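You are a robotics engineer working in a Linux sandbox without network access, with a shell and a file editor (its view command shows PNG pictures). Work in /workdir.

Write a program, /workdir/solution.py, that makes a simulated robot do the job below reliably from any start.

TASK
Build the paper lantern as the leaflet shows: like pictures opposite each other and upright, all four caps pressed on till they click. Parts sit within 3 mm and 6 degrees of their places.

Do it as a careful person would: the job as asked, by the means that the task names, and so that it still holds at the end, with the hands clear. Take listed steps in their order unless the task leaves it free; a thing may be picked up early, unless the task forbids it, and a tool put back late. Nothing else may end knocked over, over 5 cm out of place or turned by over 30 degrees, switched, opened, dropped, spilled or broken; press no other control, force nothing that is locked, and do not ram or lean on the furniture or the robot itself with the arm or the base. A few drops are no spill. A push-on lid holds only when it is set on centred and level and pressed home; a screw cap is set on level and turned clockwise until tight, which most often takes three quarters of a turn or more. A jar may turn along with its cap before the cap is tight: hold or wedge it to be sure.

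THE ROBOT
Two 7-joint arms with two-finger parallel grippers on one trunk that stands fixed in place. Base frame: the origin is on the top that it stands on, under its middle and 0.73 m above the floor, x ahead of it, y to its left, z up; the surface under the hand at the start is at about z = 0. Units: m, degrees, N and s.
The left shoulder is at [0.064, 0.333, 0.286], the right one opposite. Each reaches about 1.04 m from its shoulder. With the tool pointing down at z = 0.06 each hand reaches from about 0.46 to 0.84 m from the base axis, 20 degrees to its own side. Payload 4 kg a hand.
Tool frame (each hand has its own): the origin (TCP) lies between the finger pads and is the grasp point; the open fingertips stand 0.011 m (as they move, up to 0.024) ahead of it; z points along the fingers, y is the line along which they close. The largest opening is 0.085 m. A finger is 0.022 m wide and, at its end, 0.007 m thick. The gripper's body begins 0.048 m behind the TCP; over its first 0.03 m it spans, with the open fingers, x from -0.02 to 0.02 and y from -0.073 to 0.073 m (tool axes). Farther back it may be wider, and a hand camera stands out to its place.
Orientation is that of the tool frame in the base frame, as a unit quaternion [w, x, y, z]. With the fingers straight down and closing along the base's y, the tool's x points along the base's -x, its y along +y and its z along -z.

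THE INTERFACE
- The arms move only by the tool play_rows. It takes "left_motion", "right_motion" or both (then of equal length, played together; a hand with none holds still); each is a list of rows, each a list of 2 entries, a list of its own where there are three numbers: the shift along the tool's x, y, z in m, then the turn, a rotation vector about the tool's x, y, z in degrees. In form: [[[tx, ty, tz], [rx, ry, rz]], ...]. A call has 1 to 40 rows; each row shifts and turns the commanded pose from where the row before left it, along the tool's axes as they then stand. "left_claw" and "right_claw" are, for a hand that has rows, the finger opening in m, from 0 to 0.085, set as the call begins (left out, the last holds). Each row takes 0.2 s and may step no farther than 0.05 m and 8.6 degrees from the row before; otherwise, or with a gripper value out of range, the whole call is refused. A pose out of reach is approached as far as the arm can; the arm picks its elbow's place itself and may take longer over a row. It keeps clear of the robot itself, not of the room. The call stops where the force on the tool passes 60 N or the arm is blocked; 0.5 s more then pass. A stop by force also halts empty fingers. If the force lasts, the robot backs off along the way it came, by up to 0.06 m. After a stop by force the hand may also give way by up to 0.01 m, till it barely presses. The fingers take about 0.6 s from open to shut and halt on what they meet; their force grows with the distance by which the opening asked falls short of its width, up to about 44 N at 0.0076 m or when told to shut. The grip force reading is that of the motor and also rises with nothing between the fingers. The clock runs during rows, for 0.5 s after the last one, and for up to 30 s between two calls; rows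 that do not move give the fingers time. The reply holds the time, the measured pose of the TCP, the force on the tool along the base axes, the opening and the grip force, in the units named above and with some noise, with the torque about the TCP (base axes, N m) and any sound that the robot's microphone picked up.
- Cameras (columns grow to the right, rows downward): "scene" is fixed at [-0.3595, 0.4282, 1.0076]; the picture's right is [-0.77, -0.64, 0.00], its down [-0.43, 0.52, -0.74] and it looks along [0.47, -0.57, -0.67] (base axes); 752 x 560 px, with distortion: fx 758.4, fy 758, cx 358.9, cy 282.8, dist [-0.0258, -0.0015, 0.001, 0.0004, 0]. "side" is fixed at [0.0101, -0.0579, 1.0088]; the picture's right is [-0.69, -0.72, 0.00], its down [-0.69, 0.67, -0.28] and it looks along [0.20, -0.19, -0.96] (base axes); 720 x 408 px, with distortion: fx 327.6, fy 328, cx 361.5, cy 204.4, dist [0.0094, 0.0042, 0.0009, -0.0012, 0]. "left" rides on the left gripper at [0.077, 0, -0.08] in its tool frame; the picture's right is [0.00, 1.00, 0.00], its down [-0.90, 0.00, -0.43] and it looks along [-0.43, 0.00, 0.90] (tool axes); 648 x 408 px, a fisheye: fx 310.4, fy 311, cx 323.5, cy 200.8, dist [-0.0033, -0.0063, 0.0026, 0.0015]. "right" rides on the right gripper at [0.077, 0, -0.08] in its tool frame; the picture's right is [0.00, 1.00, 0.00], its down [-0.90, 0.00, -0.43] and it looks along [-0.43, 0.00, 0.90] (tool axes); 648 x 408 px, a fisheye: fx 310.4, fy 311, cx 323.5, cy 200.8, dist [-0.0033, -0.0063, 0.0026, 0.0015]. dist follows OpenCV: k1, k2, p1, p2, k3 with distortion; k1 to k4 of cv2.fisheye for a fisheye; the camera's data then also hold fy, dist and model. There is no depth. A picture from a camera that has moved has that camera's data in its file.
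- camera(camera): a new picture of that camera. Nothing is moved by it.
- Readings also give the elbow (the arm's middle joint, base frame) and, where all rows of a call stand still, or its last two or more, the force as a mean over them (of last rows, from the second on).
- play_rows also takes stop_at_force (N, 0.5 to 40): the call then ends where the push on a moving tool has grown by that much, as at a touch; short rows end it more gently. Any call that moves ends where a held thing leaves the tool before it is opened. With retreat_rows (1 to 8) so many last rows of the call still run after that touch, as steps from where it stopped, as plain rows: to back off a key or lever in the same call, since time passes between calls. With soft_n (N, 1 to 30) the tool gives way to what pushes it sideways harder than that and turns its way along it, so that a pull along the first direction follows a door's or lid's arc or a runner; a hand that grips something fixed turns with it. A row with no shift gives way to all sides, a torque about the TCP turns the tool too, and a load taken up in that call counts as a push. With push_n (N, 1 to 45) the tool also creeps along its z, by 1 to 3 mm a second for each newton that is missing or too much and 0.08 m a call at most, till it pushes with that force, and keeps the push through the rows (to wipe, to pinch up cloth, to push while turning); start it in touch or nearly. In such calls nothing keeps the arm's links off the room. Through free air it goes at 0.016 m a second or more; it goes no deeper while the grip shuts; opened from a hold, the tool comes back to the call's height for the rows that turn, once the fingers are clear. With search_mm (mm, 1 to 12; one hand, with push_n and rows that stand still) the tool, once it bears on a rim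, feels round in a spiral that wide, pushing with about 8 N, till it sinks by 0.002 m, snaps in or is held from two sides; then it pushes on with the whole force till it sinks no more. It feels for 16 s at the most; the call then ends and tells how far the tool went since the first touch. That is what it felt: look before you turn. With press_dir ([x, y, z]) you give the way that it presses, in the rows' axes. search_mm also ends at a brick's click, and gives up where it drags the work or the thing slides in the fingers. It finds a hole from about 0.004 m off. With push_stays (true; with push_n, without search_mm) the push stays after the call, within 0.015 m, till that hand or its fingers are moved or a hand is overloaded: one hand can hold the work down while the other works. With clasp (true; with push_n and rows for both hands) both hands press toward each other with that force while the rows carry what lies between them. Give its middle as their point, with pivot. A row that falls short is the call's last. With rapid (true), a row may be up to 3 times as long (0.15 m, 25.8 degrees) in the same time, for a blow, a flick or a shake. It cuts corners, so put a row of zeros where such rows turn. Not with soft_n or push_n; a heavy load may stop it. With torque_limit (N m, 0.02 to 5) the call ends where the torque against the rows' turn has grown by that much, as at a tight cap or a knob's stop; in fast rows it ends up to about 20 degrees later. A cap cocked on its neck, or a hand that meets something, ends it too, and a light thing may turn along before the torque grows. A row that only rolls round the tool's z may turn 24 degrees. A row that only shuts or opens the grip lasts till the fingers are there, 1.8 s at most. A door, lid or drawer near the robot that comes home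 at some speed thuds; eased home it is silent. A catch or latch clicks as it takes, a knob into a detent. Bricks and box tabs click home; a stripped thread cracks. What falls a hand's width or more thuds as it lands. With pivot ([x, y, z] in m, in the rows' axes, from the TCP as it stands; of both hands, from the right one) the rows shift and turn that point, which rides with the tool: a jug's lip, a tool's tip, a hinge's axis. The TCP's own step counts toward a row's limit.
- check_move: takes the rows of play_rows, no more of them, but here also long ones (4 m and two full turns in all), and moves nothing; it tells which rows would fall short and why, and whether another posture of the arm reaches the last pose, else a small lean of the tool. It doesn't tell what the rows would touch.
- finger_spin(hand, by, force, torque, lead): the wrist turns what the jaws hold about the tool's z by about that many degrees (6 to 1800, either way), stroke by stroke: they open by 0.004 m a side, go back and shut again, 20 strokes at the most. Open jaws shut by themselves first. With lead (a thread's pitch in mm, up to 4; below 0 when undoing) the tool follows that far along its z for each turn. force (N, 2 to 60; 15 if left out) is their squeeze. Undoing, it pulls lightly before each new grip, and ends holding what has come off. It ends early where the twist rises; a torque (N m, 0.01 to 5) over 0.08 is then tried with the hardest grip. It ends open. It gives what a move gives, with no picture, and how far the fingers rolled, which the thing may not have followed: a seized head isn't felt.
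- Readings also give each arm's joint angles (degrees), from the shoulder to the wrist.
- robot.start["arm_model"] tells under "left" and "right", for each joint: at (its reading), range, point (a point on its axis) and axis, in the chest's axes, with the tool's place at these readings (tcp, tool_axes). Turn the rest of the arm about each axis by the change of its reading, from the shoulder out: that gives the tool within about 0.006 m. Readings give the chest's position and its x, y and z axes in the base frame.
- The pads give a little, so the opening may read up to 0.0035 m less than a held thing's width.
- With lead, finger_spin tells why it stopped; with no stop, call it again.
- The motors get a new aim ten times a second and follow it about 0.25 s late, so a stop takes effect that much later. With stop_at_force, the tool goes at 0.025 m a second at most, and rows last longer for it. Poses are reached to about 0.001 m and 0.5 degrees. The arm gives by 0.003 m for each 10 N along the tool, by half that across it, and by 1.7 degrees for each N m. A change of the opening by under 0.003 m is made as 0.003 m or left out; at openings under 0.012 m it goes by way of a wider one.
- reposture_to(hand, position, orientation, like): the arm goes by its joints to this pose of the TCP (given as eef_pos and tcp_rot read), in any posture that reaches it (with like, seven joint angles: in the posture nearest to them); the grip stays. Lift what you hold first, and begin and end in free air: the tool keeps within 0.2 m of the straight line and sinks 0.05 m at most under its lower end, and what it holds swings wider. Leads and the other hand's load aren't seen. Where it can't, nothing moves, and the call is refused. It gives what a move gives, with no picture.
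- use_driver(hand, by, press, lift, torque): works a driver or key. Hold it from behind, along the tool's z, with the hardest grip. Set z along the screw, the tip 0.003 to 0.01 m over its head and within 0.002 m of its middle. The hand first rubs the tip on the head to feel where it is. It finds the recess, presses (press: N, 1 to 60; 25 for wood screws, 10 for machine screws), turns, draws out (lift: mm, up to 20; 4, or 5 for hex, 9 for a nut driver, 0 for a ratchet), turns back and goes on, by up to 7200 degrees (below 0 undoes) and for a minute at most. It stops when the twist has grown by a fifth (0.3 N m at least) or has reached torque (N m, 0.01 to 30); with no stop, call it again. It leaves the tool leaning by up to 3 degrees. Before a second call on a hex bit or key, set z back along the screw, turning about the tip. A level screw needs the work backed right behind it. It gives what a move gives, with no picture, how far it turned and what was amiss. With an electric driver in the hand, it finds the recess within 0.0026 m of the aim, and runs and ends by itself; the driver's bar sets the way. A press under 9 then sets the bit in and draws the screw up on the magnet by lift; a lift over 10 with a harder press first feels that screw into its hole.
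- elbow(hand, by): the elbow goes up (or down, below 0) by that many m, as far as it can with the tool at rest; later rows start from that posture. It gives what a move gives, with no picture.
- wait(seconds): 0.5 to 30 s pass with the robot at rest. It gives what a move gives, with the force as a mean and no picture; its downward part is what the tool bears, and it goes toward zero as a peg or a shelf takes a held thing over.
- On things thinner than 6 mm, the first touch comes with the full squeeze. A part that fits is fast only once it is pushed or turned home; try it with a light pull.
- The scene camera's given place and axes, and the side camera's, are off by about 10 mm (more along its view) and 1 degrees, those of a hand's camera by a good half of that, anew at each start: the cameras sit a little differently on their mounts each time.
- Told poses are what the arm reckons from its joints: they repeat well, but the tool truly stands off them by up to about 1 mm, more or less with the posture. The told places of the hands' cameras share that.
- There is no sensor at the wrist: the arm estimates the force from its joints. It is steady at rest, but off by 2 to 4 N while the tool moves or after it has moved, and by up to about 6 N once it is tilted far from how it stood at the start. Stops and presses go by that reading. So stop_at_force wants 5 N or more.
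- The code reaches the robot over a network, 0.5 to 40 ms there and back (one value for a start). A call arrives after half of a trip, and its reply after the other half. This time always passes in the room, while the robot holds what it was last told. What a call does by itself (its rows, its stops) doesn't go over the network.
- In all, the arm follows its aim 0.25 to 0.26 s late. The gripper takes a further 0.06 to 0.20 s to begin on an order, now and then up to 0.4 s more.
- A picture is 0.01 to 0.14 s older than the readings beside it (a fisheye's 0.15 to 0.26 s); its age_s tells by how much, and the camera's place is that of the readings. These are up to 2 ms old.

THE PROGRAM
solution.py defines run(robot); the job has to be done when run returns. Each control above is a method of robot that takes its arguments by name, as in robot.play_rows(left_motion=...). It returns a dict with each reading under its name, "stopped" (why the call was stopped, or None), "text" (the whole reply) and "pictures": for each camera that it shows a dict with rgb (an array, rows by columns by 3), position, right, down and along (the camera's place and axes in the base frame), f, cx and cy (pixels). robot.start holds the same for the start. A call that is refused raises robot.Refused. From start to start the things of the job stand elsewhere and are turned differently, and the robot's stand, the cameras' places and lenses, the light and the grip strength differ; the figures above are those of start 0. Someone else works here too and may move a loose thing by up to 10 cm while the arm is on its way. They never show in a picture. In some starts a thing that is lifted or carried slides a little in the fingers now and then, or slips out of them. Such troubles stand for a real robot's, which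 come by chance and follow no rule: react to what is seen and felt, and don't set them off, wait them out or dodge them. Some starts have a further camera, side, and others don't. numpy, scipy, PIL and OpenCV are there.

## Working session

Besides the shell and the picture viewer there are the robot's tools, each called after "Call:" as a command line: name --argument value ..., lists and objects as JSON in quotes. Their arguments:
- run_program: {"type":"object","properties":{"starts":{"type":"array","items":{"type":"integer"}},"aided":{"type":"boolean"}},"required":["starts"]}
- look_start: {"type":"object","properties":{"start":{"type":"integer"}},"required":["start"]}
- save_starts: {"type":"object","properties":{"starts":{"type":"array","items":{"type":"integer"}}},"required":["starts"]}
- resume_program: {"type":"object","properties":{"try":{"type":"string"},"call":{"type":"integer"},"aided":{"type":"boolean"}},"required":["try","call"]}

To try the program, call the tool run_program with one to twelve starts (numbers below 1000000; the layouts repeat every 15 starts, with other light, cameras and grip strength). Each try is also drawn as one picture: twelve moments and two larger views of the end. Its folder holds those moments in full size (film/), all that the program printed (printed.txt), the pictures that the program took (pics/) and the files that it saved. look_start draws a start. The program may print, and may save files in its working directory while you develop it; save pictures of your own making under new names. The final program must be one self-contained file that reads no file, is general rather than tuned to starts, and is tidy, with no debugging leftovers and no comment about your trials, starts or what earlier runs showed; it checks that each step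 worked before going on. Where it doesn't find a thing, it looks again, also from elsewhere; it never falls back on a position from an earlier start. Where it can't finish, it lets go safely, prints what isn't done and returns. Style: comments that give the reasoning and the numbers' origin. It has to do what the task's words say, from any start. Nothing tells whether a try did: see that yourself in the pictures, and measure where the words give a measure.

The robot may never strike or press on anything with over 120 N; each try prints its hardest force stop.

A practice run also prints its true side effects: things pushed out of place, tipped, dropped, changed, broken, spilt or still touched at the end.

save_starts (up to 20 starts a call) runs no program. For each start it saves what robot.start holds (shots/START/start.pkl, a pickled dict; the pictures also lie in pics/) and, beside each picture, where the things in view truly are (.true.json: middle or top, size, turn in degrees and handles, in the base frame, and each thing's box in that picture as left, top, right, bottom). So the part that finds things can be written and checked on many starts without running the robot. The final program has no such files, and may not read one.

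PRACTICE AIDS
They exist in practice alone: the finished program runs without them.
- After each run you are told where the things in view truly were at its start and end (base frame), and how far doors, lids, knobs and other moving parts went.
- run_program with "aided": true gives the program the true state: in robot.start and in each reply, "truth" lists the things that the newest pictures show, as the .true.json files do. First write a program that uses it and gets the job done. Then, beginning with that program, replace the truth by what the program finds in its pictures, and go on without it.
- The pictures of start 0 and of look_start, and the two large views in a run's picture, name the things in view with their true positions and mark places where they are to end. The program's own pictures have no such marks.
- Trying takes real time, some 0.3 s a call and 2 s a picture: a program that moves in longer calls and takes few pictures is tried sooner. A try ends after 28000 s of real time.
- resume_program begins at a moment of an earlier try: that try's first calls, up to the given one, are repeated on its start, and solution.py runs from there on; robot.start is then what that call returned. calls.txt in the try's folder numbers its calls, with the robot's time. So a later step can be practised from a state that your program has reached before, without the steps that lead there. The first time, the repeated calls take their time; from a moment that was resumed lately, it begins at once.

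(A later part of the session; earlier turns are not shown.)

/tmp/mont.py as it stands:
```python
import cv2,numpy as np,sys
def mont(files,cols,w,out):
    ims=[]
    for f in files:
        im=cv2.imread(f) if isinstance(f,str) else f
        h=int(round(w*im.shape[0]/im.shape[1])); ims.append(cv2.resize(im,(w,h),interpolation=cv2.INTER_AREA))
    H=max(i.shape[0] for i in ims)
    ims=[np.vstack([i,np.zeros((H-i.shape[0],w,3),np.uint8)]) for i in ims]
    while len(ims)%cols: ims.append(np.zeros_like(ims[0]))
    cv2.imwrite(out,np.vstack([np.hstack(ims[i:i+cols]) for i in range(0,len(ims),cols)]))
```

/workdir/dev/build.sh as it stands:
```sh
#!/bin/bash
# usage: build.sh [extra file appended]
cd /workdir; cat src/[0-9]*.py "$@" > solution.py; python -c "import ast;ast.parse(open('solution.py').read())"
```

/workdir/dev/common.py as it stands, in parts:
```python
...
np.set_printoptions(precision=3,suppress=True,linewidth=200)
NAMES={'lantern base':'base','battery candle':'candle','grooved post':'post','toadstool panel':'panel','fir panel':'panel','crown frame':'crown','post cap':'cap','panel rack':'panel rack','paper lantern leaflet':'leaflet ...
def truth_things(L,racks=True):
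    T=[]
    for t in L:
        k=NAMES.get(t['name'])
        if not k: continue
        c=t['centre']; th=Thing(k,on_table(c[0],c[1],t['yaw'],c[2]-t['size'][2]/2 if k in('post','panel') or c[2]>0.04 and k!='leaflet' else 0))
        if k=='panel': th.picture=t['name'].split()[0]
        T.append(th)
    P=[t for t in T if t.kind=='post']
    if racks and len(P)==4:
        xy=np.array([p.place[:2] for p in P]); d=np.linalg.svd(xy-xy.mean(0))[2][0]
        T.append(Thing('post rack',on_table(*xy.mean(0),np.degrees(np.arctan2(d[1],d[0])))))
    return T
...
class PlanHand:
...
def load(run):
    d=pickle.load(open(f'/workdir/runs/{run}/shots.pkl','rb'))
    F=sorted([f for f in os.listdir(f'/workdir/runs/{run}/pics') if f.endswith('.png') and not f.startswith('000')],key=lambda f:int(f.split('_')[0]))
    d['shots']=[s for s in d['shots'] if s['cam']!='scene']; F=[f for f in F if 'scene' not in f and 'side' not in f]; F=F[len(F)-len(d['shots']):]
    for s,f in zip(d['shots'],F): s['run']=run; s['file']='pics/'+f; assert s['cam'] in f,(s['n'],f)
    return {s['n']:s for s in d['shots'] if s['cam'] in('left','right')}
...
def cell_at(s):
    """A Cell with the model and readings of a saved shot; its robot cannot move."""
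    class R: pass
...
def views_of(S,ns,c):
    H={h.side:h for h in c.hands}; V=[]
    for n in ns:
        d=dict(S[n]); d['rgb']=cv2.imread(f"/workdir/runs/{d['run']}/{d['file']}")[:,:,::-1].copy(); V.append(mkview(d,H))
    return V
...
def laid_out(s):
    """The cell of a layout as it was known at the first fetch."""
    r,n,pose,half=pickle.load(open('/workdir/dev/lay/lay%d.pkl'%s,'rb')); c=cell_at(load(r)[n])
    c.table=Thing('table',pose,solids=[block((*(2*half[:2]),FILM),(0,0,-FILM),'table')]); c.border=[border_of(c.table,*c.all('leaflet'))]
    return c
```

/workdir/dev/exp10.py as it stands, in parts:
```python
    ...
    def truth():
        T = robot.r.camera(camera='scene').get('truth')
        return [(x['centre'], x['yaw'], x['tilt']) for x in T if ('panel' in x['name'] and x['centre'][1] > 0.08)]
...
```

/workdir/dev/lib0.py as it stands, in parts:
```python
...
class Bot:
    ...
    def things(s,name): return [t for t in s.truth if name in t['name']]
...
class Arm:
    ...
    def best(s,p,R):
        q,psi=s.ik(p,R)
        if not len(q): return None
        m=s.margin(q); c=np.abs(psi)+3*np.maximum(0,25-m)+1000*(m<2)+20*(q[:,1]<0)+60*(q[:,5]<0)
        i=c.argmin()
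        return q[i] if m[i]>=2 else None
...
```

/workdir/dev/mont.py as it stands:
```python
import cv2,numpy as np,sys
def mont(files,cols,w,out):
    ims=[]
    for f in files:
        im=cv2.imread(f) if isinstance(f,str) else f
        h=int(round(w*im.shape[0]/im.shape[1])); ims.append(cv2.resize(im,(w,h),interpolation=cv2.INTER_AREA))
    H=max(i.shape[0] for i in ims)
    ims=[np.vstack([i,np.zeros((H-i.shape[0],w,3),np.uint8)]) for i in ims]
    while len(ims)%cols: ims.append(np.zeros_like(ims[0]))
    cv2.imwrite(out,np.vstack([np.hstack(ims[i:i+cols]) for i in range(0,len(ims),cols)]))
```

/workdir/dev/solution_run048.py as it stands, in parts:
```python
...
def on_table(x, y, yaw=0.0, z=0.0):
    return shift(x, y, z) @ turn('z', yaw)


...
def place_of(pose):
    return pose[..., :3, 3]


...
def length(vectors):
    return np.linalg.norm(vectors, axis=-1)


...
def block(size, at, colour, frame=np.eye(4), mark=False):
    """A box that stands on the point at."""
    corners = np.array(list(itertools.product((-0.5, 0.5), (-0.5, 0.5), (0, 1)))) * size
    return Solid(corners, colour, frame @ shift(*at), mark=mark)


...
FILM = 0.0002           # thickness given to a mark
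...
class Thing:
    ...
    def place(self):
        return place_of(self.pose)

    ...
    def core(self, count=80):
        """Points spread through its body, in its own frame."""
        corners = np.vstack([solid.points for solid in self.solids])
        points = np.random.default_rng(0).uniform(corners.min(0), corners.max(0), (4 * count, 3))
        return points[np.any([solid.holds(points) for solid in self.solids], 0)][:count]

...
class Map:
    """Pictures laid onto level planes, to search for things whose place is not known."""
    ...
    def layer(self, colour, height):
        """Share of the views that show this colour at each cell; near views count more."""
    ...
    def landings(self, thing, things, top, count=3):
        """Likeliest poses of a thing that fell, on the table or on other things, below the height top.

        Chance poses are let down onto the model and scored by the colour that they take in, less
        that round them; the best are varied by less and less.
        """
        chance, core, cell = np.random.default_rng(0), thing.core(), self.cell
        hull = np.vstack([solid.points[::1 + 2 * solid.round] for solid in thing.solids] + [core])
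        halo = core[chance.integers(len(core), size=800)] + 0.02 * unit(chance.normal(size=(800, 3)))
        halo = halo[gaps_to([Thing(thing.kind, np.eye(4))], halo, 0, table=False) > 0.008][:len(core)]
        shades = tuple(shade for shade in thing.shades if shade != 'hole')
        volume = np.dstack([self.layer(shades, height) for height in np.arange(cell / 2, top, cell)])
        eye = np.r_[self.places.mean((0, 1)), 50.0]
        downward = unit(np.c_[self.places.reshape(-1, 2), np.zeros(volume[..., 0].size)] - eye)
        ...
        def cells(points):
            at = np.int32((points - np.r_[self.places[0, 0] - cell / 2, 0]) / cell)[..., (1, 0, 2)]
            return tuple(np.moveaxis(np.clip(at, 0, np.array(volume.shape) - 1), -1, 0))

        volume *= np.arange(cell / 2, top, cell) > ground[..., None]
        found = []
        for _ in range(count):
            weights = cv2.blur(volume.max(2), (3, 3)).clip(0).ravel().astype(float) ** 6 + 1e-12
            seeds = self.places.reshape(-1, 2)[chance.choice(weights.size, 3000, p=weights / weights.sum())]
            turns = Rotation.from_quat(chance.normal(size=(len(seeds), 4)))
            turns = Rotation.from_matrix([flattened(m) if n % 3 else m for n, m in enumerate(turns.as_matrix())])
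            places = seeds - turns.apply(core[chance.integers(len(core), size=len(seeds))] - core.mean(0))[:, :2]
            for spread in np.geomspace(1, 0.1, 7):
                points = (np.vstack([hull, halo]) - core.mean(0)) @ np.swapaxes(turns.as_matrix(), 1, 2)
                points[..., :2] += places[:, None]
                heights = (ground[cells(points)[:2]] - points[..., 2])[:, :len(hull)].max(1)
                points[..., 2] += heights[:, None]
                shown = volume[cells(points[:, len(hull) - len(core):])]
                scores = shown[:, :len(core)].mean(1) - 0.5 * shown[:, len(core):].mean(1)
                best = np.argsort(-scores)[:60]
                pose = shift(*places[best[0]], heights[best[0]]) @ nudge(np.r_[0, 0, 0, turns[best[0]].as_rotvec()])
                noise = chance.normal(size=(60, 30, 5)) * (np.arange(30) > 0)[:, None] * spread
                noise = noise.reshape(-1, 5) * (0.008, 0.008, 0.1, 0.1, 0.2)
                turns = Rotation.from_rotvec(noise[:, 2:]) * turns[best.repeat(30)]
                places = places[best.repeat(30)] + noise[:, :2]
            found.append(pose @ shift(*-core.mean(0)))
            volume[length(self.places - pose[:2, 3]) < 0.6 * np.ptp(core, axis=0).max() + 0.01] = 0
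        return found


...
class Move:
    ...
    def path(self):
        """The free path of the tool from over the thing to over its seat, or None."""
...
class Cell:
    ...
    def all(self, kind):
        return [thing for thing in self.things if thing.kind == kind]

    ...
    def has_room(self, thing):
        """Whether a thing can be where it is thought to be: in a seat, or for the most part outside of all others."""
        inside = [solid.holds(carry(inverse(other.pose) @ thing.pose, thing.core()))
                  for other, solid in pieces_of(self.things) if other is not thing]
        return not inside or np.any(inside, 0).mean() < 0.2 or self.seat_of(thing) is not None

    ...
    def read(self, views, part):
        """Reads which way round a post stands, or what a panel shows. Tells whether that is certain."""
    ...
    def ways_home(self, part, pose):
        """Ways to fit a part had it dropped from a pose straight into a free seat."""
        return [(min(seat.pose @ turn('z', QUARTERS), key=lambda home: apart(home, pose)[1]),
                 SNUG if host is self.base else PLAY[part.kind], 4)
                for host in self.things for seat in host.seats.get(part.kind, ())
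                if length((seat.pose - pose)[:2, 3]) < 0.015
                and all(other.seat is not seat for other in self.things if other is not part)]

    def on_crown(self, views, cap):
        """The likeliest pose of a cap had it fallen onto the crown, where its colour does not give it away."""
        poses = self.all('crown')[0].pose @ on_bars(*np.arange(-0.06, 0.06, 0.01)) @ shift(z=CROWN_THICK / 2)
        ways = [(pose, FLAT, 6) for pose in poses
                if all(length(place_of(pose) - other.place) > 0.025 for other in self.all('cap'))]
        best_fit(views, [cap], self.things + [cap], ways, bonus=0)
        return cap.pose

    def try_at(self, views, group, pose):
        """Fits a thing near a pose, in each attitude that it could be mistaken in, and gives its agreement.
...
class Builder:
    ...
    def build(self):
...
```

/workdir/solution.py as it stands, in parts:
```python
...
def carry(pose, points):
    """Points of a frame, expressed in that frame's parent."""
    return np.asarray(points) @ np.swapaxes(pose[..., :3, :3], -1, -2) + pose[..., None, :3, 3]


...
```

View /tmp/a.png

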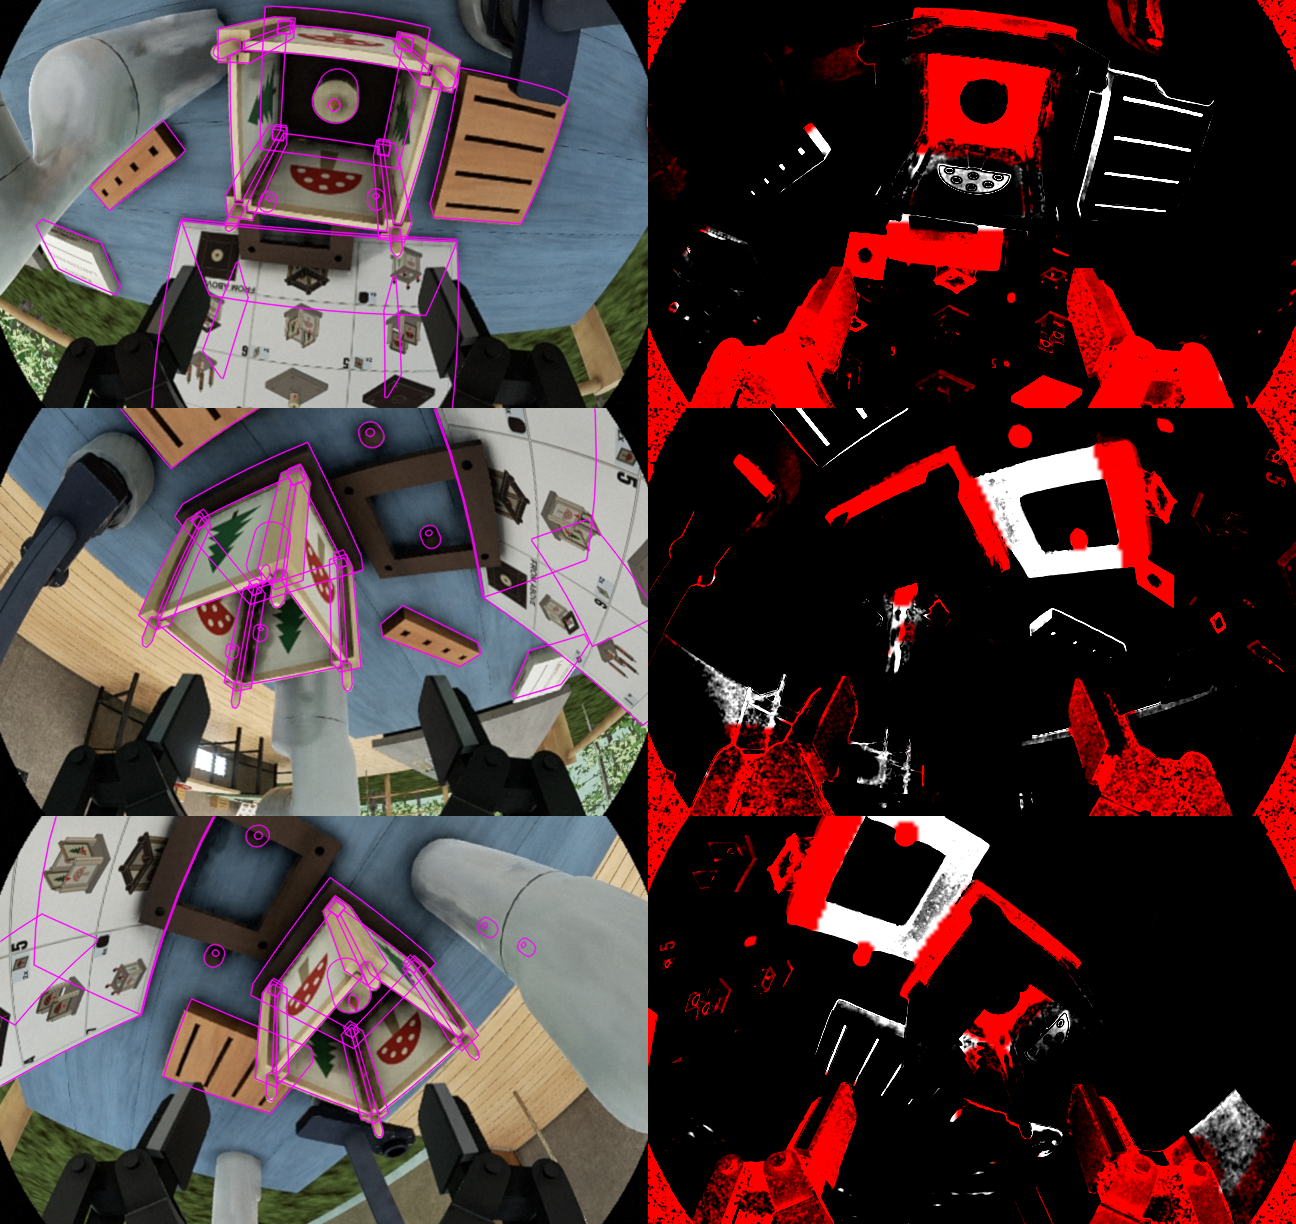

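```bash
cd /workdir && cat > dev/falls.py <<'E'
"""Collect every review in which a part was lost, with its truth."""
import sys; sys.path.insert(0,'dev')
from common import *
CNT={'post':4,'panel':4,'cap':4,'crown':1,'candle':1}
out=[]
for d in sorted(glob.glob('runs/0[2-9]*/shots.pkl')):
    run=d.split('/')[1]
    try: S=load(run)
    except Exception as e: print(run,'skip',repr(e)[:50]); continue
    ns=list(S); i=0
    tags=[S[n]['tag'] for n in ns]
    first=[n for n in ns if S[n]['tag'].endswith('fetch')]
    if not first: continue
    prev=set()
    for i,n in enumerate(ns):
        kinds=[t[0] for t in S[n]['things']]
        miss={k for k in CNT if kinds.count(k)<CNT[k]} if n>first[0] and all(r in kinds for r in('base','post rack','panel rack')) else set()
        for k in miss-prev:
            grp=[m for m in ns[i:i+3] if [t[0] for t in S[m]['things']].count(k)<CNT[k]]
            if len(grp)<2: continue
            old=[Thing(*t[:2]) for t in S[ns[i-1]]['things'] if t[0]==k]; now=[Thing(*t[:2]) for t in S[n]['things'] if t[0]==k]
            last=[t for t in old if not any(length(t.place-o.place)<0.005 for o in now)]
            L={tuple(x['centre']):x for m in grp[-1:] for x in S[m]['truth'] or [] if NAMES.get(x['name'])==k and not any(length(o.middle-x['centre'])<0.012 for o in now)}
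            if len(L)==1 and last:
                x=list(L.values())[0]; out.append((run,grp,k,last[0].pose,x)); print(run,grp,k,x['centre'],x['tilt'])
        prev=miss
pickle.dump(out,open('dev/falls.pkl','wb'))
E
OPENBLAS_NUM_THREADS=1 python dev/falls.py | tail -130
```

```text
021_start38 [223, 228, 232] candle [0.103, 0.381, -0.71] 90
021_start39 [187, 191, 195] post [0.563, 0.004, 0.036] 90
021_start41 [151, 155, 159] candle [0.526, -0.251, 0.02] 90
021_start41 [276, 283, 287] post [0.371, -0.081, 0.085] 0
021_start42 [152, 156, 160] candle [0.298, -0.423, 0.02] 90
021_start42 [350, 354, 358] post [0.426, -0.377, 0.036] 89
021_start44 [155, 159, 163] candle [0.545, -0.051, 0.062] 0
021_start44 [323, 330, 334] post [0.485, 0.141, 0.02] 82
021_start44 [415, 419, 423] post [0.25, 0.443, 0.01] 90
022_start45 [235, 239, 246] post [0.263, -0.359, 0.022] 102
022_start45 [692, 696, 700] panel [0.22, -0.213, 0.091] 0
022_start45 [704, 708, 712] cap [0.141, -0.434, 0.011] 0
022_start45 [747, 752, 756] cap [0.141, -0.434, 0.011] 0
022_start45 [821, 825, 829] crown [0.163, -0.554, 0.006] 0
022_start46 [275, 279, 286] post [0.383, -0.241, 0.085] 0
022_start46 [309, 314, 318] post [0.383, -0.241, 0.085] 0
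022_start46 [827, 831, 835] cap [0.204, 0.167, 0.039] 153
022_start46 [885, 889, 893] cap [0.204, 0.167, 0.039] 153
022_start46 [937, 942, 946] cap [0.204, 0.167, 0.039] 153
022_start46 [991, 996, 1000] cap [0.204, 0.167, 0.039] 153
022_start47 [194, 198, 202] post [0.579, 0.408, 0.01] 90
022_start48 [198, 205, 209] post [0.553, 0.082, 0.085] 0
022_start48 [225, 230, 234] post [0.553, 0.082, 0.085] 0
022_start48 [273, 278, 282] post [0.553, 0.082, 0.085] 0
022_start48 [694, 698, 702] crown [0.512, 0.352, 0.006] 0
022_start49 [236, 243, 247] candle [0.104, -0.173, 0.056] 18
022_start49 [331, 338, 342] post [0.124, -0.308, 0.01] 90
022_start50 [293, 297, 301] post [0.357, 0.422, 0.022] 102
022_start50 [759, 763, 770] cap [0.549, 0.207, 0.011] 88
022_start51 [280, 287, 291] post [0.313, 0.022, 0.097] 0
022_start51 [742, 749, 753] cap [0.303, -0.003, 0.037] 87
022_start51 [799, 804, 808] cap [0.303, -0.003, 0.037] 87
022_start51 [851, 856, 860] cap [0.303, -0.003, 0.037] 87
022_start51 [905, 910, 914] cap [0.303, -0.003, 0.037] 87
022_start52 [272, 276, 280] post [0.318, 0.118, 0.01] 90
022_start52 [592, 596, 600] cap [0.251, 0.175, 0.011] 0
023_start32 [640, 644, 648] cap [0.412, 0.176, 0.182] 0
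023_start37 [691, 695, 699] cap [0.232, 0.14, 0.011] 153
023_start37 [734, 738, 742] cap [0.232, 0.14, 0.011] 153
023_start37 [801, 805, 809] cap [0.232, 0.14, 0.011] 153
023_start45 [693, 702, 706] cap [0.28, -0.294, 0.011] 0
023_start45 [806, 813, 817] cap [0.0, -0.06, 0.011] 0
023_start45 [845, 849, 853] cap [0.0, -0.06, 0.011] 0
023_start46 [835, 839, 843] cap [0.083, -0.096, 0.011] 87
023_start46 [883, 887, 891] cap [0.162, -0.013, 0.011] 87
023_start46 [919, 923, 927] cap [0.162, -0.013, 0.011] 87
023_start46 [969, 973, 977] cap [0.162, -0.013, 0.011] 87
023_start48 [589, 593, 597] crown [0.514, 0.349, 0.006] 0
023_start48 [742, 749, 753] cap [0.701, -0.177, -0.719] 116
023_start48 [788, 792, 796] cap [0.701, -0.177, -0.719] 116
023_start52 [643, 647, 651] crown [0.083, -0.151, 0.006] 0
024_start3 [155, 162, 166] panel [0.534, -0.155, 0.003] 90
026_start60 [556, 560, 564] panel [0.297, 0.025, 0.071] 4
026_start60 [713, 720, 724] cap [0.351, -0.054, 0.011] 117
026_start60 [1140, 1147, 1151] cap [0.403, -0.048, 0.011] 87
026_start60 [1197, 1202, 1206] cap [0.403, -0.048, 0.011] 87
026_start60 [1588, 1592, 1599] cap [0.284, -0.224, 0.037] 88
026_start60 [1618, 1623, 1627] cap [0.284, -0.224, 0.037] 88
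026_start60 [1668, 1673, 1677] cap [0.284, -0.224, 0.037] 88
026_start60 [1720, 1725, 1729] cap [0.284, -0.224, 0.037] 88
026_start61 [430, 437, 441] panel [0.272, -0.015, 0.015] 78
026_start62 [532, 539, 543] panel [0.137, 0.149, 0.071] 0
026_start62 [641, 645, 649] crown [0.704, 0.434, 0.006] 0
026_start62 [725, 729, 733] cap [0.365, 0.078, 0.011] 88
026_start62 [901, 905, 909] cap [0.285, 0.279, 0.182] 0
026_start62 [961, 965, 969] cap [0.285, 0.279, 0.182] 0
026_start62 [1051, 1055, 1059] cap [0.412, 0.176, 0.182] 0
026_start62 [1087, 1091, 1095] cap [0.412, 0.176, 0.182] 0
026_start62 [1137, 1141, 1145] cap [0.412, 0.176, 0.182] 0
026_start62 [1186, 1190, 1194] cap [0.412, 0.176, 0.182] 0
026_start62 [1285, 1289, 1293] cap [0.4, 0.291, 0.182] 0
026_start62 [1333, 1338, 1342] cap [0.4, 0.291, 0.182] 0
026_start62 [1381, 1386, 1390] cap [0.4, 0.291, 0.182] 0
026_start62 [1428, 1433, 1437] cap [0.4, 0.291, 0.182] 0
026_start63 [622, 629, 633] cap [0.644, 0.171, 0.011] 0
026_start63 [741, 748, 752] cap [0.629, 0.064, 0.011] 0
026_start63 [853, 857, 861] cap [0.624, -0.005, 0.011] 0
026_start63 [968, 975, 979] cap [0.424, -0.147, 0.011] 0
026_start64 [667, 672, 676] cap [-0.034, -0.312, 0.011] 0
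026_start64 [791, 796, 800] cap [-0.114, -0.313, 0.011] 0
026_start64 [919, 923, 927] cap [0.18, -0.136, 0.18] 0
026_start64 [943, 947, 951] cap [0.18, -0.136, 0.18] 0
026_start65 [252, 256, 260] post [0.412, 0.406, 0.02] 99
026_start65 [672, 676, 680] crown [0.641, 0.347, 0.006] 0
026_start65 [757, 761, 765] cap [0.45, 0.299, 0.18] 0
026_start65 [793, 797, 801] cap [0.45, 0.299, 0.18] 0
026_start66 [637, 644, 648] crown [0.538, 0.161, 0.006] 0
026_start66 [732, 739, 743] cap [1.013, 0.344, -0.719] 90
026_start67 [650, 657, 661] cap [0.323, -0.033, 0.011] 0
026_start67 [777, 784, 788] cap [0.238, 0.206, 0.011] 0
026_start67 [881, 885, 889] cap [0.174, 0.119, 0.011] 0
026_start67 [936, 940, 944] cap [0.31, -0.134, 0.011] 0
030_start1001 [632, 636, 640] cap [0.311, -0.413, 0.011] 0
030_start1001 [739, 743, 747] cap [0.534, -0.126, 0.011] 0
030_start1001 [846, 850, 854] cap [0.634, -0.2, 0.011] 0
030_start1001 [953, 957, 961] cap [0.462, -0.149, 0.011] 0
030_start1002 [587, 591, 595] crown [0.469, -0.498, 0.018] 173
030_start1002 [742, 746, 750] cap [0.185, -0.325, 0.011] 116
030_start51 [554, 561, 565] panel [0.5, -0.283, 0.071] 3
030_start51 [762, 769, 773] cap [1.131, -0.316, -0.719] 87
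030_start51 [848, 853, 857] cap [1.131, -0.316, -0.719] 87
030_start60 [790, 797, 801] cap [0.171, -0.184, 0.011] 87
030_start62 [589, 597, 601] crown [0.527, 0.263, 0.006] 180
030_start62 [685, 689, 693] cap [0.412, 0.177, 0.182] 0
030_start62 [754, 758, 762] cap [0.4, 0.291, 0.182] 0
030_start62 [826, 830, 837] cap [0.33, 0.293, 0.18] 0
030_start64 [612, 619, 623] crown [0.23, -0.317, 0.03] 4
030_start64 [713, 720, 724] cap [0.158, -0.247, 0.18] 0
030_start64 [872, 879, 883] cap [-0.042, -0.305, 0.011] 0
030_start64 [1021, 1025, 1029] cap [-0.042, -0.305, 0.011] 0
030_start65 [575, 579, 583] crown [0.635, 0.335, 0.006] 0
030_start65 [663, 667, 671] cap [0.492, 0.321, 0.011] 0
030_start65 [838, 845, 849] cap [0.466, 0.044, 0.011] 0
030_start65 [959, 963, 967] cap [0.221, 0.215, 0.011] 0
030_start67 [648, 655, 659] cap [0.11, -0.123, 0.011] 88
030_start67 [723, 727, 731] cap [0.14, -0.14, 0.011] 87
030_start67 [791, 798, 802] cap [0.357, 0.0, 0.011] 0
030_start67 [915, 919, 923] cap [0.239, 0.207, 0.011] 0
030_start67 [1027, 1031, 1035] cap [0.111, -0.206, 0.011] 88
030_start67 [1095, 1102, 1106] cap [0.358, 0.0, 0.011] 0
030_start67 [1218, 1225, 1229] cap [0.248, 0.172, 0.011] 0
031_start1002 [174, 181, 185] cap [0.278, 0.002, 0.011] 87
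031_start1002 [246, 253, 257] cap [0.281, 0.0, 0.011] 0
032_start2000 [417, 425, 429] panel [0.213, 0.231, 0.02] 90
032_start2001 [245, 252, 256] post [0.428, 0.027, 0.036] 90
032_start2001 [520, 527, 531] panel [0.556, -0.099, 0.014] 79
039_start2012 [789, 793, 797] cap [0.632, 0.243, 0.011] 0
039_start2018 [262, 269, 273] post [0.187, -0.317, 0.01] 90
049_start1009 [642, 650, 654] crown [0.005, -0.548, 0.006] 0
049_start1009 [703, 710, 714] crown [0.259, -0.219, 0.027] 164
```

```bash
cd /workdir && cat > dev/bench_find.py <<'E'
import sys; sys.path.insert(0,'dev')
from common import *
F=pickle.load(open('dev/falls.pkl','rb')); seen=set(); cache={}
kinds=sys.argv[1].split(','); part=int(sys.argv[2]) if len(sys.argv)>2 else None
good=tot=0
for i,(run,ns,k,last,x) in enumerate(F):
    key=(run,tuple(x['centre']))
    if key in seen or k not in kinds or x['centre'][2]<0: continue
    seen.add(key)
    if part is not None and len(seen)%2!=part: continue
    if run not in cache: cache={run:load(run)}
    S=cache[run]; c=cell_at(S[ns[-1]]); V=views_of(S,ns,c)
    for h in c.hands: h.held=None
    thing=Thing(k,last); thing.strayed=True; t0=time.time()
    masked=[o for o in c.things if o.tone==thing.tone or o.kind=='leaflet']
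    area=Map(V,masked,place_of(last),0.3,0.004)
    poses=[p for p,_,_ in c.ways_home(thing,last)]+area.landings(thing,c.things,0.22)
    if k=='cap': poses.append(c.on_crown(V,thing))
    c.things.append(thing); R=[]
    for p in poses:
        thing.pose=p; e0=length(thing.middle-x['centre']); s=c.try_at(V,[thing],p); R.append((s,length(thing.middle-x['centre']),e0))
    ok=any(s>0.25 and e<0.007 for s,e,_ in R); good+=ok; tot+=1
    print('ok ' if ok else 'BAD',run,ns[0],k,x['centre'],x['tilt'],' '.join('%.2f/%.0f(%.0f)'%(s,e*1e3,e0*1e3) for s,e,e0 in R),'%.0fs'%(time.time()-t0),flush=True)
print(good,'of',tot)
E
export OPENBLAS_NUM_THREADS=1; (python dev/bench_find.py crown,panel,post,candle 0 > /tmp/b0.txt 2>&1 &) ; python dev/bench_find.py crown,panel,post,candle 1 > /tmp/b1.txt 2>&1; sleep 20; cat /tmp/b0.txt /tmp/b1.txt
```

```text
ok  020_start37 439 panel [0.302, 0.304, 0.071] 0 0.90/1(3) 0.27/328(335) 0.92/1(21) 0.35/269(272) 4s
BAD 021_start33 159 candle [0.49, 0.016, 0.062] 0 0.58/22(2) 0.22/223(216) 0.06/256(250) 3s
ok  021_start36 157 candle [0.526, 0.035, 0.036] 0 0.70/1(2) 0.12/256(256) 0.06/250(248) 3s
ok  021_start39 187 post [0.563, 0.004, 0.036] 90 0.09/293(293) 0.59/5(11) 0.14/314(320) 0.06/288(289) 5s
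ok  021_start41 276 post [0.371, -0.081, 0.085] 0 0.01/173(173) 0.90/1(2) 0.36/260(259) 0.07/300(299) 4s
ok  021_start42 350 post [0.426, -0.377, 0.036] 89 0.01/138(138) 0.85/2(5) 0.89/226(323) 0.81/482(482) 5s
BAD 021_start44 323 post [0.485, 0.141, 0.02] 82 0.00/213(213) 0.09/258(260) 0.07/237(238) 0.11/356(357) 5s
BAD 022_start45 235 post [0.263, -0.359, 0.022] 102 0.05/115(115) 0.18/361(360) 0.47/13(8) 0.82/201(313) 4s
ok  022_start45 821 crown [0.163, -0.554, 0.006] 0 0.86/1(3) 0.02/384(388) 0.01/352(348) 3s
ok  022_start47 194 post [0.579, 0.408, 0.01] 90 0.02/171(171) 0.89/2(6) 0.50/422(422) 0.07/489(487) 3s
ok  022_start48 694 crown [0.512, 0.352, 0.006] 0 0.93/1(4) 0.02/444(446) 0.03/356(358) 3s
ok  022_start49 331 post [0.124, -0.308, 0.01] 90 0.01/141(141) 0.73/1(5) 0.09/258(253) 0.21/261(263) 3s
BAD 022_start51 280 post [0.313, 0.022, 0.097] 0 0.37/322(328) 0.30/273(267) 0.47/437(438) 0.14/315(317) 3s
ok  023_start48 589 crown [0.514, 0.349, 0.006] 0 0.93/1(3) 0.02/476(475) 0.01/348(354) 3s
BAD 024_start3 155 panel [0.534, -0.155, 0.003] 90 0.01/183(183) 0.15/182(168) 0.03/249(252) 0.04/261(263) 2s
BAD 026_start61 430 panel [0.272, -0.015, 0.015] 78 0.01/177(177) 0.10/425(427) 0.07/422(423) 0.11/412(413) 2s
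ok  026_start62 641 crown [0.704, 0.434, 0.006] 0 0.92/0(3) 0.03/429(434) 0.14/336(335) 3s
ok  026_start65 672 crown [0.641, 0.347, 0.006] 0 0.95/0(2) 0.26/412(407) 0.07/356(351) 3s
ok  030_start1002 587 crown [0.469, -0.498, 0.018] 173 0.77/1(4) 0.04/505(506) 0.01/243(244) 3s
ok  030_start62 589 crown [0.527, 0.263, 0.006] 180 0.04/570(571) 0.94/0(2) 0.03/167(290) 3s
ok  030_start65 575 crown [0.635, 0.335, 0.006] 0 0.94/0(2) 0.23/422(421) 0.06/366(359) 3s
ok  032_start2001 245 post [0.428, 0.027, 0.036] 90 0.01/246(246) 0.04/454(454) 0.19/333(338) 0.88/1(7) 3s
BAD 039_start2018 262 post [0.187, -0.317, 0.01] 90 0.01/143(143) 0.10/237(238) 0.06/389(390) 0.15/331(333) 3s
BAD 049_start1009 703 crown [0.259, -0.219, 0.027] 164 0.11/69(81) 0.59/129(119) 0.01/349(347) 3s
16 of 24
ok  020_start32 188 post [0.591, 0.374, 0.01] 90 0.01/202(202) 0.51/450(449) 0.93/1(3) 0.06/178(176) 4s
BAD 021_start30 188 candle [0.168, -0.204, 0.02] 90 0.86/10(12) 0.21/225(219) 0.06/188(189) 3s
BAD 021_start33 287 post [0.513, 0.066, 0.111] 0 0.08/173(173) 0.47/27(3) 0.45/335(333) 0.06/387(388) 4s
ok  021_start36 247 post [0.435, 0.097, 0.019] 84 0.01/169(169) 0.81/1(1) 0.37/372(375) 0.28/430(431) 3s
ok  021_start41 151 candle [0.526, -0.251, 0.02] 90 0.86/2(4) 0.08/201(206) 0.20/257(259) 4s
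BAD 021_start42 152 candle [0.298, -0.423, 0.02] 90 0.84/8(10) 0.16/301(300) 0.21/260(266) 4s
BAD 021_start44 155 candle [0.545, -0.051, 0.062] 0 0.72/23(2) 0.28/262(243) 0.11/126(126) 4s
BAD 021_start44 415 post [0.25, 0.443, 0.01] 90 0.01/249(249) 0.06/451(453) 0.56/370(371) 0.46/592(572) 4s
ok  022_start45 692 panel [0.22, -0.213, 0.091] 0 0.74/1(1) 0.13/366(365) 0.10/256(333) 0.10/291(287) 3s
ok  022_start46 275 post [0.383, -0.241, 0.085] 0 0.01/246(246) 0.91/1(5) 0.14/421(417) 0.06/130(175) 3s
ok  022_start48 198 post [0.553, 0.082, 0.085] 0 0.03/223(223) 0.33/333(332) 0.76/1(4) 0.33/410(408) 3s
ok  022_start49 236 candle [0.104, -0.173, 0.056] 18 0.74/4(6) 0.71/4(7) 0.14/169(167) 0.12/148(138) 3s
BAD 022_start50 293 post [0.357, 0.422, 0.022] 102 0.02/238(238) 0.13/96(98) 0.02/389(380) 0.13/142(246) 3s
BAD 022_start52 272 post [0.318, 0.118, 0.01] 90 0.02/243(243) 0.92/179(305) 0.63/219(340) 0.23/449(451) 3s
ok  023_start52 643 crown [0.083, -0.151, 0.006] 0 0.88/1(2) 0.04/131(135) 0.02/501(505) 3s
ok  026_start60 556 panel [0.297, 0.025, 0.071] 4 0.91/1(9) 0.14/74(48) 0.18/314(313) 0.28/301(302) 2s
ok  026_start62 532 panel [0.137, 0.149, 0.071] 0 0.82/2(5) 0.21/222(222) 0.10/350(350) 0.07/345(338) 2s
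BAD 026_start65 252 post [0.412, 0.406, 0.02] 99 0.01/125(125) 0.18/312(312) 0.07/336(333) 0.07/446(446) 3s
ok  026_start66 637 crown [0.538, 0.161, 0.006] 0 0.96/0(2) 0.07/387(389) 0.01/147(207) 4s
ok  030_start51 554 panel [0.5, -0.283, 0.071] 3 0.96/1(3) 0.02/188(181) 0.02/273(272) 0.03/326(326) 4s
ok  030_start64 612 crown [0.23, -0.317, 0.03] 4 0.74/1(7) 0.05/192(296) 0.01/165(164) 5s
ok  032_start2000 417 panel [0.213, 0.231, 0.02] 90 0.03/183(183) 0.13/186(267) 0.76/1(3) 0.04/349(348) 4s
BAD 032_start2001 520 panel [0.556, -0.099, 0.014] 79 0.03/205(205) 0.25/187(167) 0.03/175(177) 0.06/194(199) 2s
ok  049_start1009 642 crown [0.005, -0.548, 0.006] 0 0.94/0(1) 0.02/155(168) 0.01/128(123) 3s
15 of 24
```

```bash
cd /workdir && python - <<'E'
import re
s=open('dev/bench_find.py').read()
s=s.replace("    thing=Thing(k,last); thing.strayed=True","    last=last.copy(); last[:2,3]=np.array(x['centre'][:2])+np.random.default_rng(i).uniform(-0.06,0.06,2)\n    thing=Thing(k,last); thing.strayed=True")
s=s.replace("s=c.try_at(V,[thing],p);","s=c.try_at(V,[thing],p)*c.has_room(thing);").replace("e<0.007","e<(0.025 if k=='candle' else 0.007)")
open('dev/bench_find.py','w').write(s)
E
cat > dev/bf.sh <<'E'
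#!/bin/bash
cd /workdir; dev/build.sh; export OPENBLAS_NUM_THREADS=1
python dev/bench_find.py $1 0 > /tmp/b0.txt 2>&1 & python dev/bench_find.py $1 1 > /tmp/b1.txt 2>&1; wait; cat /tmp/b0.txt /tmp/b1.txt | grep -v "^ok"
E
chmod +x dev/bf.sh; dev/bf.sh crown,panel,post,candle
```

```text
BAD 020_start37 439 panel [0.302, 0.304, 0.071] 0 0.30/330(331) 0.00/357(352) 0.07/369(370) 3s
BAD 021_start39 187 post [0.563, 0.004, 0.036] 90 0.38/155(152) 0.09/165(165) 0.02/247(247) 3s
BAD 022_start45 235 post [0.263, -0.359, 0.022] 102 0.43/284(283) 0.19/305(302) 0.15/356(355) 3s
BAD 022_start49 331 post [0.124, -0.308, 0.01] 90 0.24/251(253) 0.08/328(327) 0.03/240(246) 3s
BAD 024_start3 155 panel [0.534, -0.155, 0.003] 90 0.10/188(173) 0.03/253(254) 0.04/355(356) 3s
BAD 026_start61 430 panel [0.272, -0.015, 0.015] 78 0.39/411(400) 0.25/346(344) 0.14/350(351) 2s
BAD 039_start2018 262 post [0.187, -0.317, 0.01] 90 0.10/337(325) 0.07/291(274) 0.07/238(230) 3s
BAD 049_start1009 703 crown [0.259, -0.219, 0.027] 164 0.14/69(74) 0.00/297(380) 0.01/147(189) 3s
16 of 24
BAD 020_start32 188 post [0.591, 0.374, 0.01] 90 0.04/177(175) 0.07/203(197) 0.09/277(278) 4s
BAD 021_start33 287 post [0.513, 0.066, 0.111] 0 0.36/222(220) 0.07/194(194) 0.03/287(287) 4s
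BAD 022_start45 692 panel [0.22, -0.213, 0.091] 0 0.15/306(305) 0.14/262(341) 0.15/313(312) 2s
BAD 022_start48 198 post [0.553, 0.082, 0.085] 0 0.04/158(157) 0.12/242(233) 0.07/274(272) 3s
BAD 022_start52 272 post [0.318, 0.118, 0.01] 90 0.00/178(300) 0.37/206(332) 0.03/408(406) 3s
BAD 026_start60 556 panel [0.297, 0.025, 0.071] 4 0.20/314(311) 0.33/298(300) 0.00/69(37) 2s
BAD 026_start62 532 panel [0.137, 0.149, 0.071] 0 0.18/221(222) 0.03/301(303) 0.07/416(415) 2s
BAD 030_start51 554 panel [0.5, -0.283, 0.071] 3 0.31/204(186) 0.02/275(276) 0.05/274(274) 2s
BAD 032_start2001 520 panel [0.556, -0.099, 0.014] 79 0.06/143(138) 0.03/181(182) 0.05/207(212) 2s
15 of 24
```

```bash
cd /workdir && python - <<'E'
s=open('dev/bench_find.py').read()
s=s.replace("    last=last.copy(); last[:2,3]=","    last=last.copy(); last[:2,3]=x['centre'][:2]; home=last.copy(); r,n,pose,half=pickle.load(open('/workdir/dev/lay/lay%d.pkl'%(int(run.split('start')[1])%15),'rb'))\n    c.table=Thing('table',pose,solids=[block((*(2*half[:2]),FILM),(0,0,-FILM),'table')]); last[:2,3]=")
s=s.replace("0.3,0.004)","0.3,0.004,c.table)").replace("c.ways_home(thing,last)","c.ways_home(thing,home)")
open('dev/bench_find.py','w').write(s)
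E
dev/bf.sh crown,panel,post,candle
```

```text
BAD 021_start33 159 candle [0.49, 0.016, 0.062] 0 0.49/26(2) 0.00/210(218) 0.18/232(227) 3s
BAD 022_start45 235 post [0.263, -0.359, 0.022] 102 0.61/18(12) 0.06/302(308) 0.15/188(221) 3s
BAD 049_start1009 703 crown [0.259, -0.219, 0.027] 164 0.14/70(73) 0.00/393(394) 0.02/148(270) 3s
21 of 24
BAD 021_start33 287 post [0.513, 0.066, 0.111] 0 0.52/27(5) 0.00/357(347) 0.00/227(204) 3s
BAD 032_start2001 520 panel [0.556, -0.099, 0.014] 79 0.51/11(2) 0.17/178(177) 0.03/157(169) 2s
22 of 24
```

```bash
cd /workdir && python - <<'E'
import sys; sys.path.insert(0,'dev'); from ed import *
sub(V,'''        Chance poses are let down onto the model and scored by the colour that they take in, less
        that round them; the best are varied by less and less.
''','''        Chance poses are let down and scored by the colour that they take in, less that round them; the
        best are varied by less and less. Every other one passes through the model and down to the table,
        or it would hardly ever find its way into a tight place.
''')
sub(V,'''            places = seeds - turns.apply(core[chance.integers(len(core), size=len(seeds))] - core.mean(0))[:, :2]
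''','''            places = seeds - turns.apply(core[chance.integers(len(core), size=len(seeds))] - core.mean(0))[:, :2]
            borne = np.arange(len(seeds)) % 2
''')
sub(V,"heights = (ground[cells(points)[:2]] - points[..., 2])","heights = (borne[:, None] * ground[cells(points)[:2]] - points[..., 2])")
sub(V,"places = places[best.repeat(30)] + noise[:, :2]","places, borne = places[best.repeat(30)] + noise[:, :2], borne[best.repeat(30)]")
E
dev/bf.sh crown,panel,post,candle
```

```text
BAD 021_start33 159 candle [0.49, 0.016, 0.062] 0 0.49/26(4) 0.00/222(216) 0.00/226(222) 4s
BAD 022_start45 235 post [0.263, -0.359, 0.022] 102 0.46/16(6) 0.15/385(383) 0.05/258(256) 3s
BAD 049_start1009 703 crown [0.259, -0.219, 0.027] 164 0.13/70(76) 0.02/127(151) 0.00/360(360) 3s
21 of 24
BAD 032_start2001 520 panel [0.556, -0.099, 0.014] 79 0.52/11(2) 0.18/179(177) 0.03/157(169) 4s
23 of 24
```

```bash
cd /workdir && cat > /tmp/a.py <<'E'
import sys; sys.path.insert(0,'dev')
from common import *
S=load('049_start1009'); ns=[703,710,714]
c=cell_at(S[ns[-1]]); V=views_of(S,ns,c); c.table=laid_out(4).table
thing=Thing('crown',on_table(0.21,-0.2,0,0.25)); thing.strayed=True
masked=[o for o in c.things if o.tone==thing.tone or o.kind=='leaflet']
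area=Map(V,masked,thing.place,0.3,0.004,c.table)
P=area.landings(thing,c.things,0.22)
for p in P: thing.pose=p; print(thing.middle,p[2,:3])
L=[area.layer(('brown',),h) for h in np.arange(0.002,0.22,0.004)]
im=np.vstack([np.hstack([L[i] for i in r]) for r in ((0,2,4,6,8),(10,14,18,22,28),(32,36,40,44,50))])
cv2.imwrite('/tmp/a.png',cv2.resize(np.uint8(im*255),None,fx=1.7,fy=1.7))
E
OPENBLAS_NUM_THREADS=1 python /tmp/a.py
```

```text
[ 0.255 -0.219  0.031] [-0.014 -0.324 -0.946]
[ 0.198 -0.089  0.254] [-0.997  0.04   0.066]
[-0.06  -0.334  0.079] [ 0.037 -0.994  0.105]
```

View /tmp/a.png

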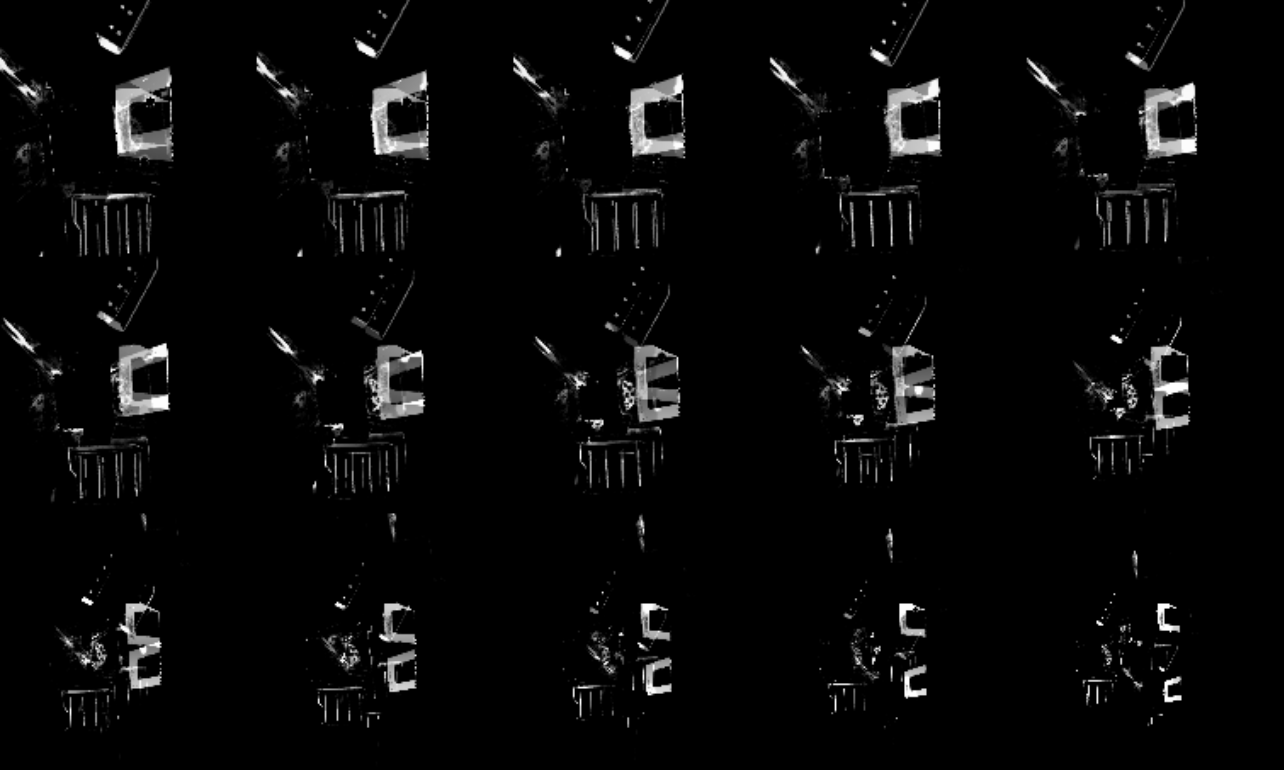

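```bash
cd /workdir && python - <<'E'
import sys; sys.path.insert(0,'dev'); from ed import *
sub(V,'''best are varied by less and less. Every other one passes through the model and down to the table,
        or it would hardly ever find its way into a tight place.
''','''best of each attitude are varied by less and less. Every other one passes through the model and down
        to the table, or it would hardly ever find its way into a tight place.
''')
sub(V,'''                best = np.argsort(-scores)[:60]
''','''                attitudes, order = np.abs(turns.as_matrix()[:, 2]).argmax(1) + 3 * borne, np.argsort(-scores)
                best = order[np.sort(np.concatenate([np.flatnonzero(attitudes[order] == n)[:15] for n in range(6)]))]
''')
sub(V,"size=(60, 30, 5)","size=(len(best), 30, 5)")
E
cat > dev/bench_land.py <<'E'
import sys; sys.path.insert(0,'dev')
from common import *
F=pickle.load(open('dev/falls.pkl','rb')); seen=set(); cache={}
kinds=sys.argv[1].split(','); part=int(sys.argv[2])
good=tot=0
for i,(run,ns,k,last,x) in enumerate(F):
    key=(run,tuple(x['centre']))
    if key in seen or k not in kinds or x['centre'][2]<0 or (x['tilt']<5 and x['centre'][2]>0.06): continue
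    seen.add(key)
    if len(seen)%2!=part: continue
    if run not in cache: cache={run:load(run)}
    S=cache[run]; c=cell_at(S[ns[-1]]); V=views_of(S,ns,c)
    r,n,pose,half=pickle.load(open('/workdir/dev/lay/lay%d.pkl'%(int(run.split('start')[1])%15),'rb'))
    c.table=Thing('table',pose,solids=[block((*(2*half[:2]),FILM),(0,0,-FILM),'table')])
    thing=Thing(k,last); thing.strayed=True; t0=time.time(); E=[]
    masked=[o for o in c.things if o.tone==thing.tone or o.kind=='leaflet']
    for j in range(4):
        area=Map(V,masked,np.array(x['centre'][:2])+np.random.default_rng(10*i+j).uniform(-0.06,0.06,2),0.3,0.004,c.table)
        E.append(min(length(Thing(k,p).middle-x['centre']) for p in area.landings(thing,c.things,0.22)))
    ok=sum(e<0.016 for e in E); good+=ok; tot+=4
    print('ok ' if ok==4 else 'BAD',run,ns[0],k,x['centre'],x['tilt'],np.round(np.array(E)*1e3),'%.0fs'%(time.time()-t0),flush=True)
print(good,'of',tot)
E
sed 's/bench_find/bench_land/g' dev/bf.sh > dev/bl.sh; chmod +x dev/bl.sh; time dev/bl.sh crown,panel,post,candle
```

```text
BAD 022_start49 331 post [0.124, -0.308, 0.01] 90 [25.  8. 15. 23.] 9s
BAD 030_start62 589 crown [0.527, 0.263, 0.006] 180 [92. 96. 92.  3.] 10s
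BAD 039_start2018 262 post [0.187, -0.317, 0.01] 90 [16.  4. 17.  3.] 9s
BAD 049_start1009 703 crown [0.259, -0.219, 0.027] 164 [76.  2.  7.  3.] 10s
64 of 72
BAD 022_start50 293 post [0.357, 0.422, 0.022] 102 [ 3. 17. 20.  9.] 9s
70 of 72
real	2m58.492s
user	5m34.291s
sys	0m14.847s
```

```bash
cd /workdir && cat > /tmp/a.py <<'E'
import sys; sys.path.insert(0,'dev')
from common import *
import solution
ims=[]
for run,ns,cen,lay in (('030_start62',[589,597,601],(0.527,0.263),2),('049_start1009',[703,710,714],(0.259,-0.219),4)):
  S=load(run)
  c=cell_at(S[ns[-1]]); V=views_of(S,ns,c); c.table=laid_out(lay).table
  thing=Thing('crown',on_table(0.21,-0.2,0,0.25)); thing.strayed=True
  masked=[o for o in c.things if o.tone==thing.tone or o.kind=='leaflet']
  for j in range(4):
    area=Map(V,masked,np.array(cen)+np.random.default_rng(j).uniform(-0.06,0.06,2),0.3,0.004,c.table)
    P=area.landings(thing,c.things,0.22)
    vol=np.dstack([area.layer(('brown',),h) for h in np.arange(0.002,0.22,0.004)])
    for p in P[:1]:
        thing.pose=p; pts=carry(p,thing.core()); at=np.int32((pts-np.r_[area.places[0,0]-0.002,0])/0.004)[:,(1,0,2)]; at=np.clip(at,0,np.array(vol.shape)-1)
        print(thing.middle,p[2,:3],vol[tuple(at.T)].mean())
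  L=[area.layer(('brown',),h) for h in np.arange(0.002,0.22,0.004)]
  ims.append(np.hstack([L[i] for i in (1,6,12,20,30)]))
cv2.imwrite('/tmp/a.png',cv2.resize(np.uint8(np.vstack(ims)*255),None,fx=1.7,fy=1.7))
E
OPENBLAS_NUM_THREADS=1 python /tmp/a.py
```

```text
[0.559 0.241 0.088] [ 0.22  -0.909  0.354] 0.74292064
[0.563 0.233 0.076] [-0.941  0.038 -0.336] 0.71149606
[0.526 0.263 0.008] [-0.005 -0.025  1.   ] 0.80039823
[0.527 0.264 0.009] [-0.03  -0.006  1.   ] 0.8097787
[ 0.257 -0.219  0.029] [ 0.026 -0.277  0.961] 0.6882996
[ 0.206 -0.208  0.076] [-0.974 -0.006  0.227] 0.63512707
[ 0.251 -0.215  0.026] [ 0.018 -0.248 -0.968] 0.6706139
[ 0.21  -0.201  0.097] [-0.927 -0.337  0.167] 0.6227684
```

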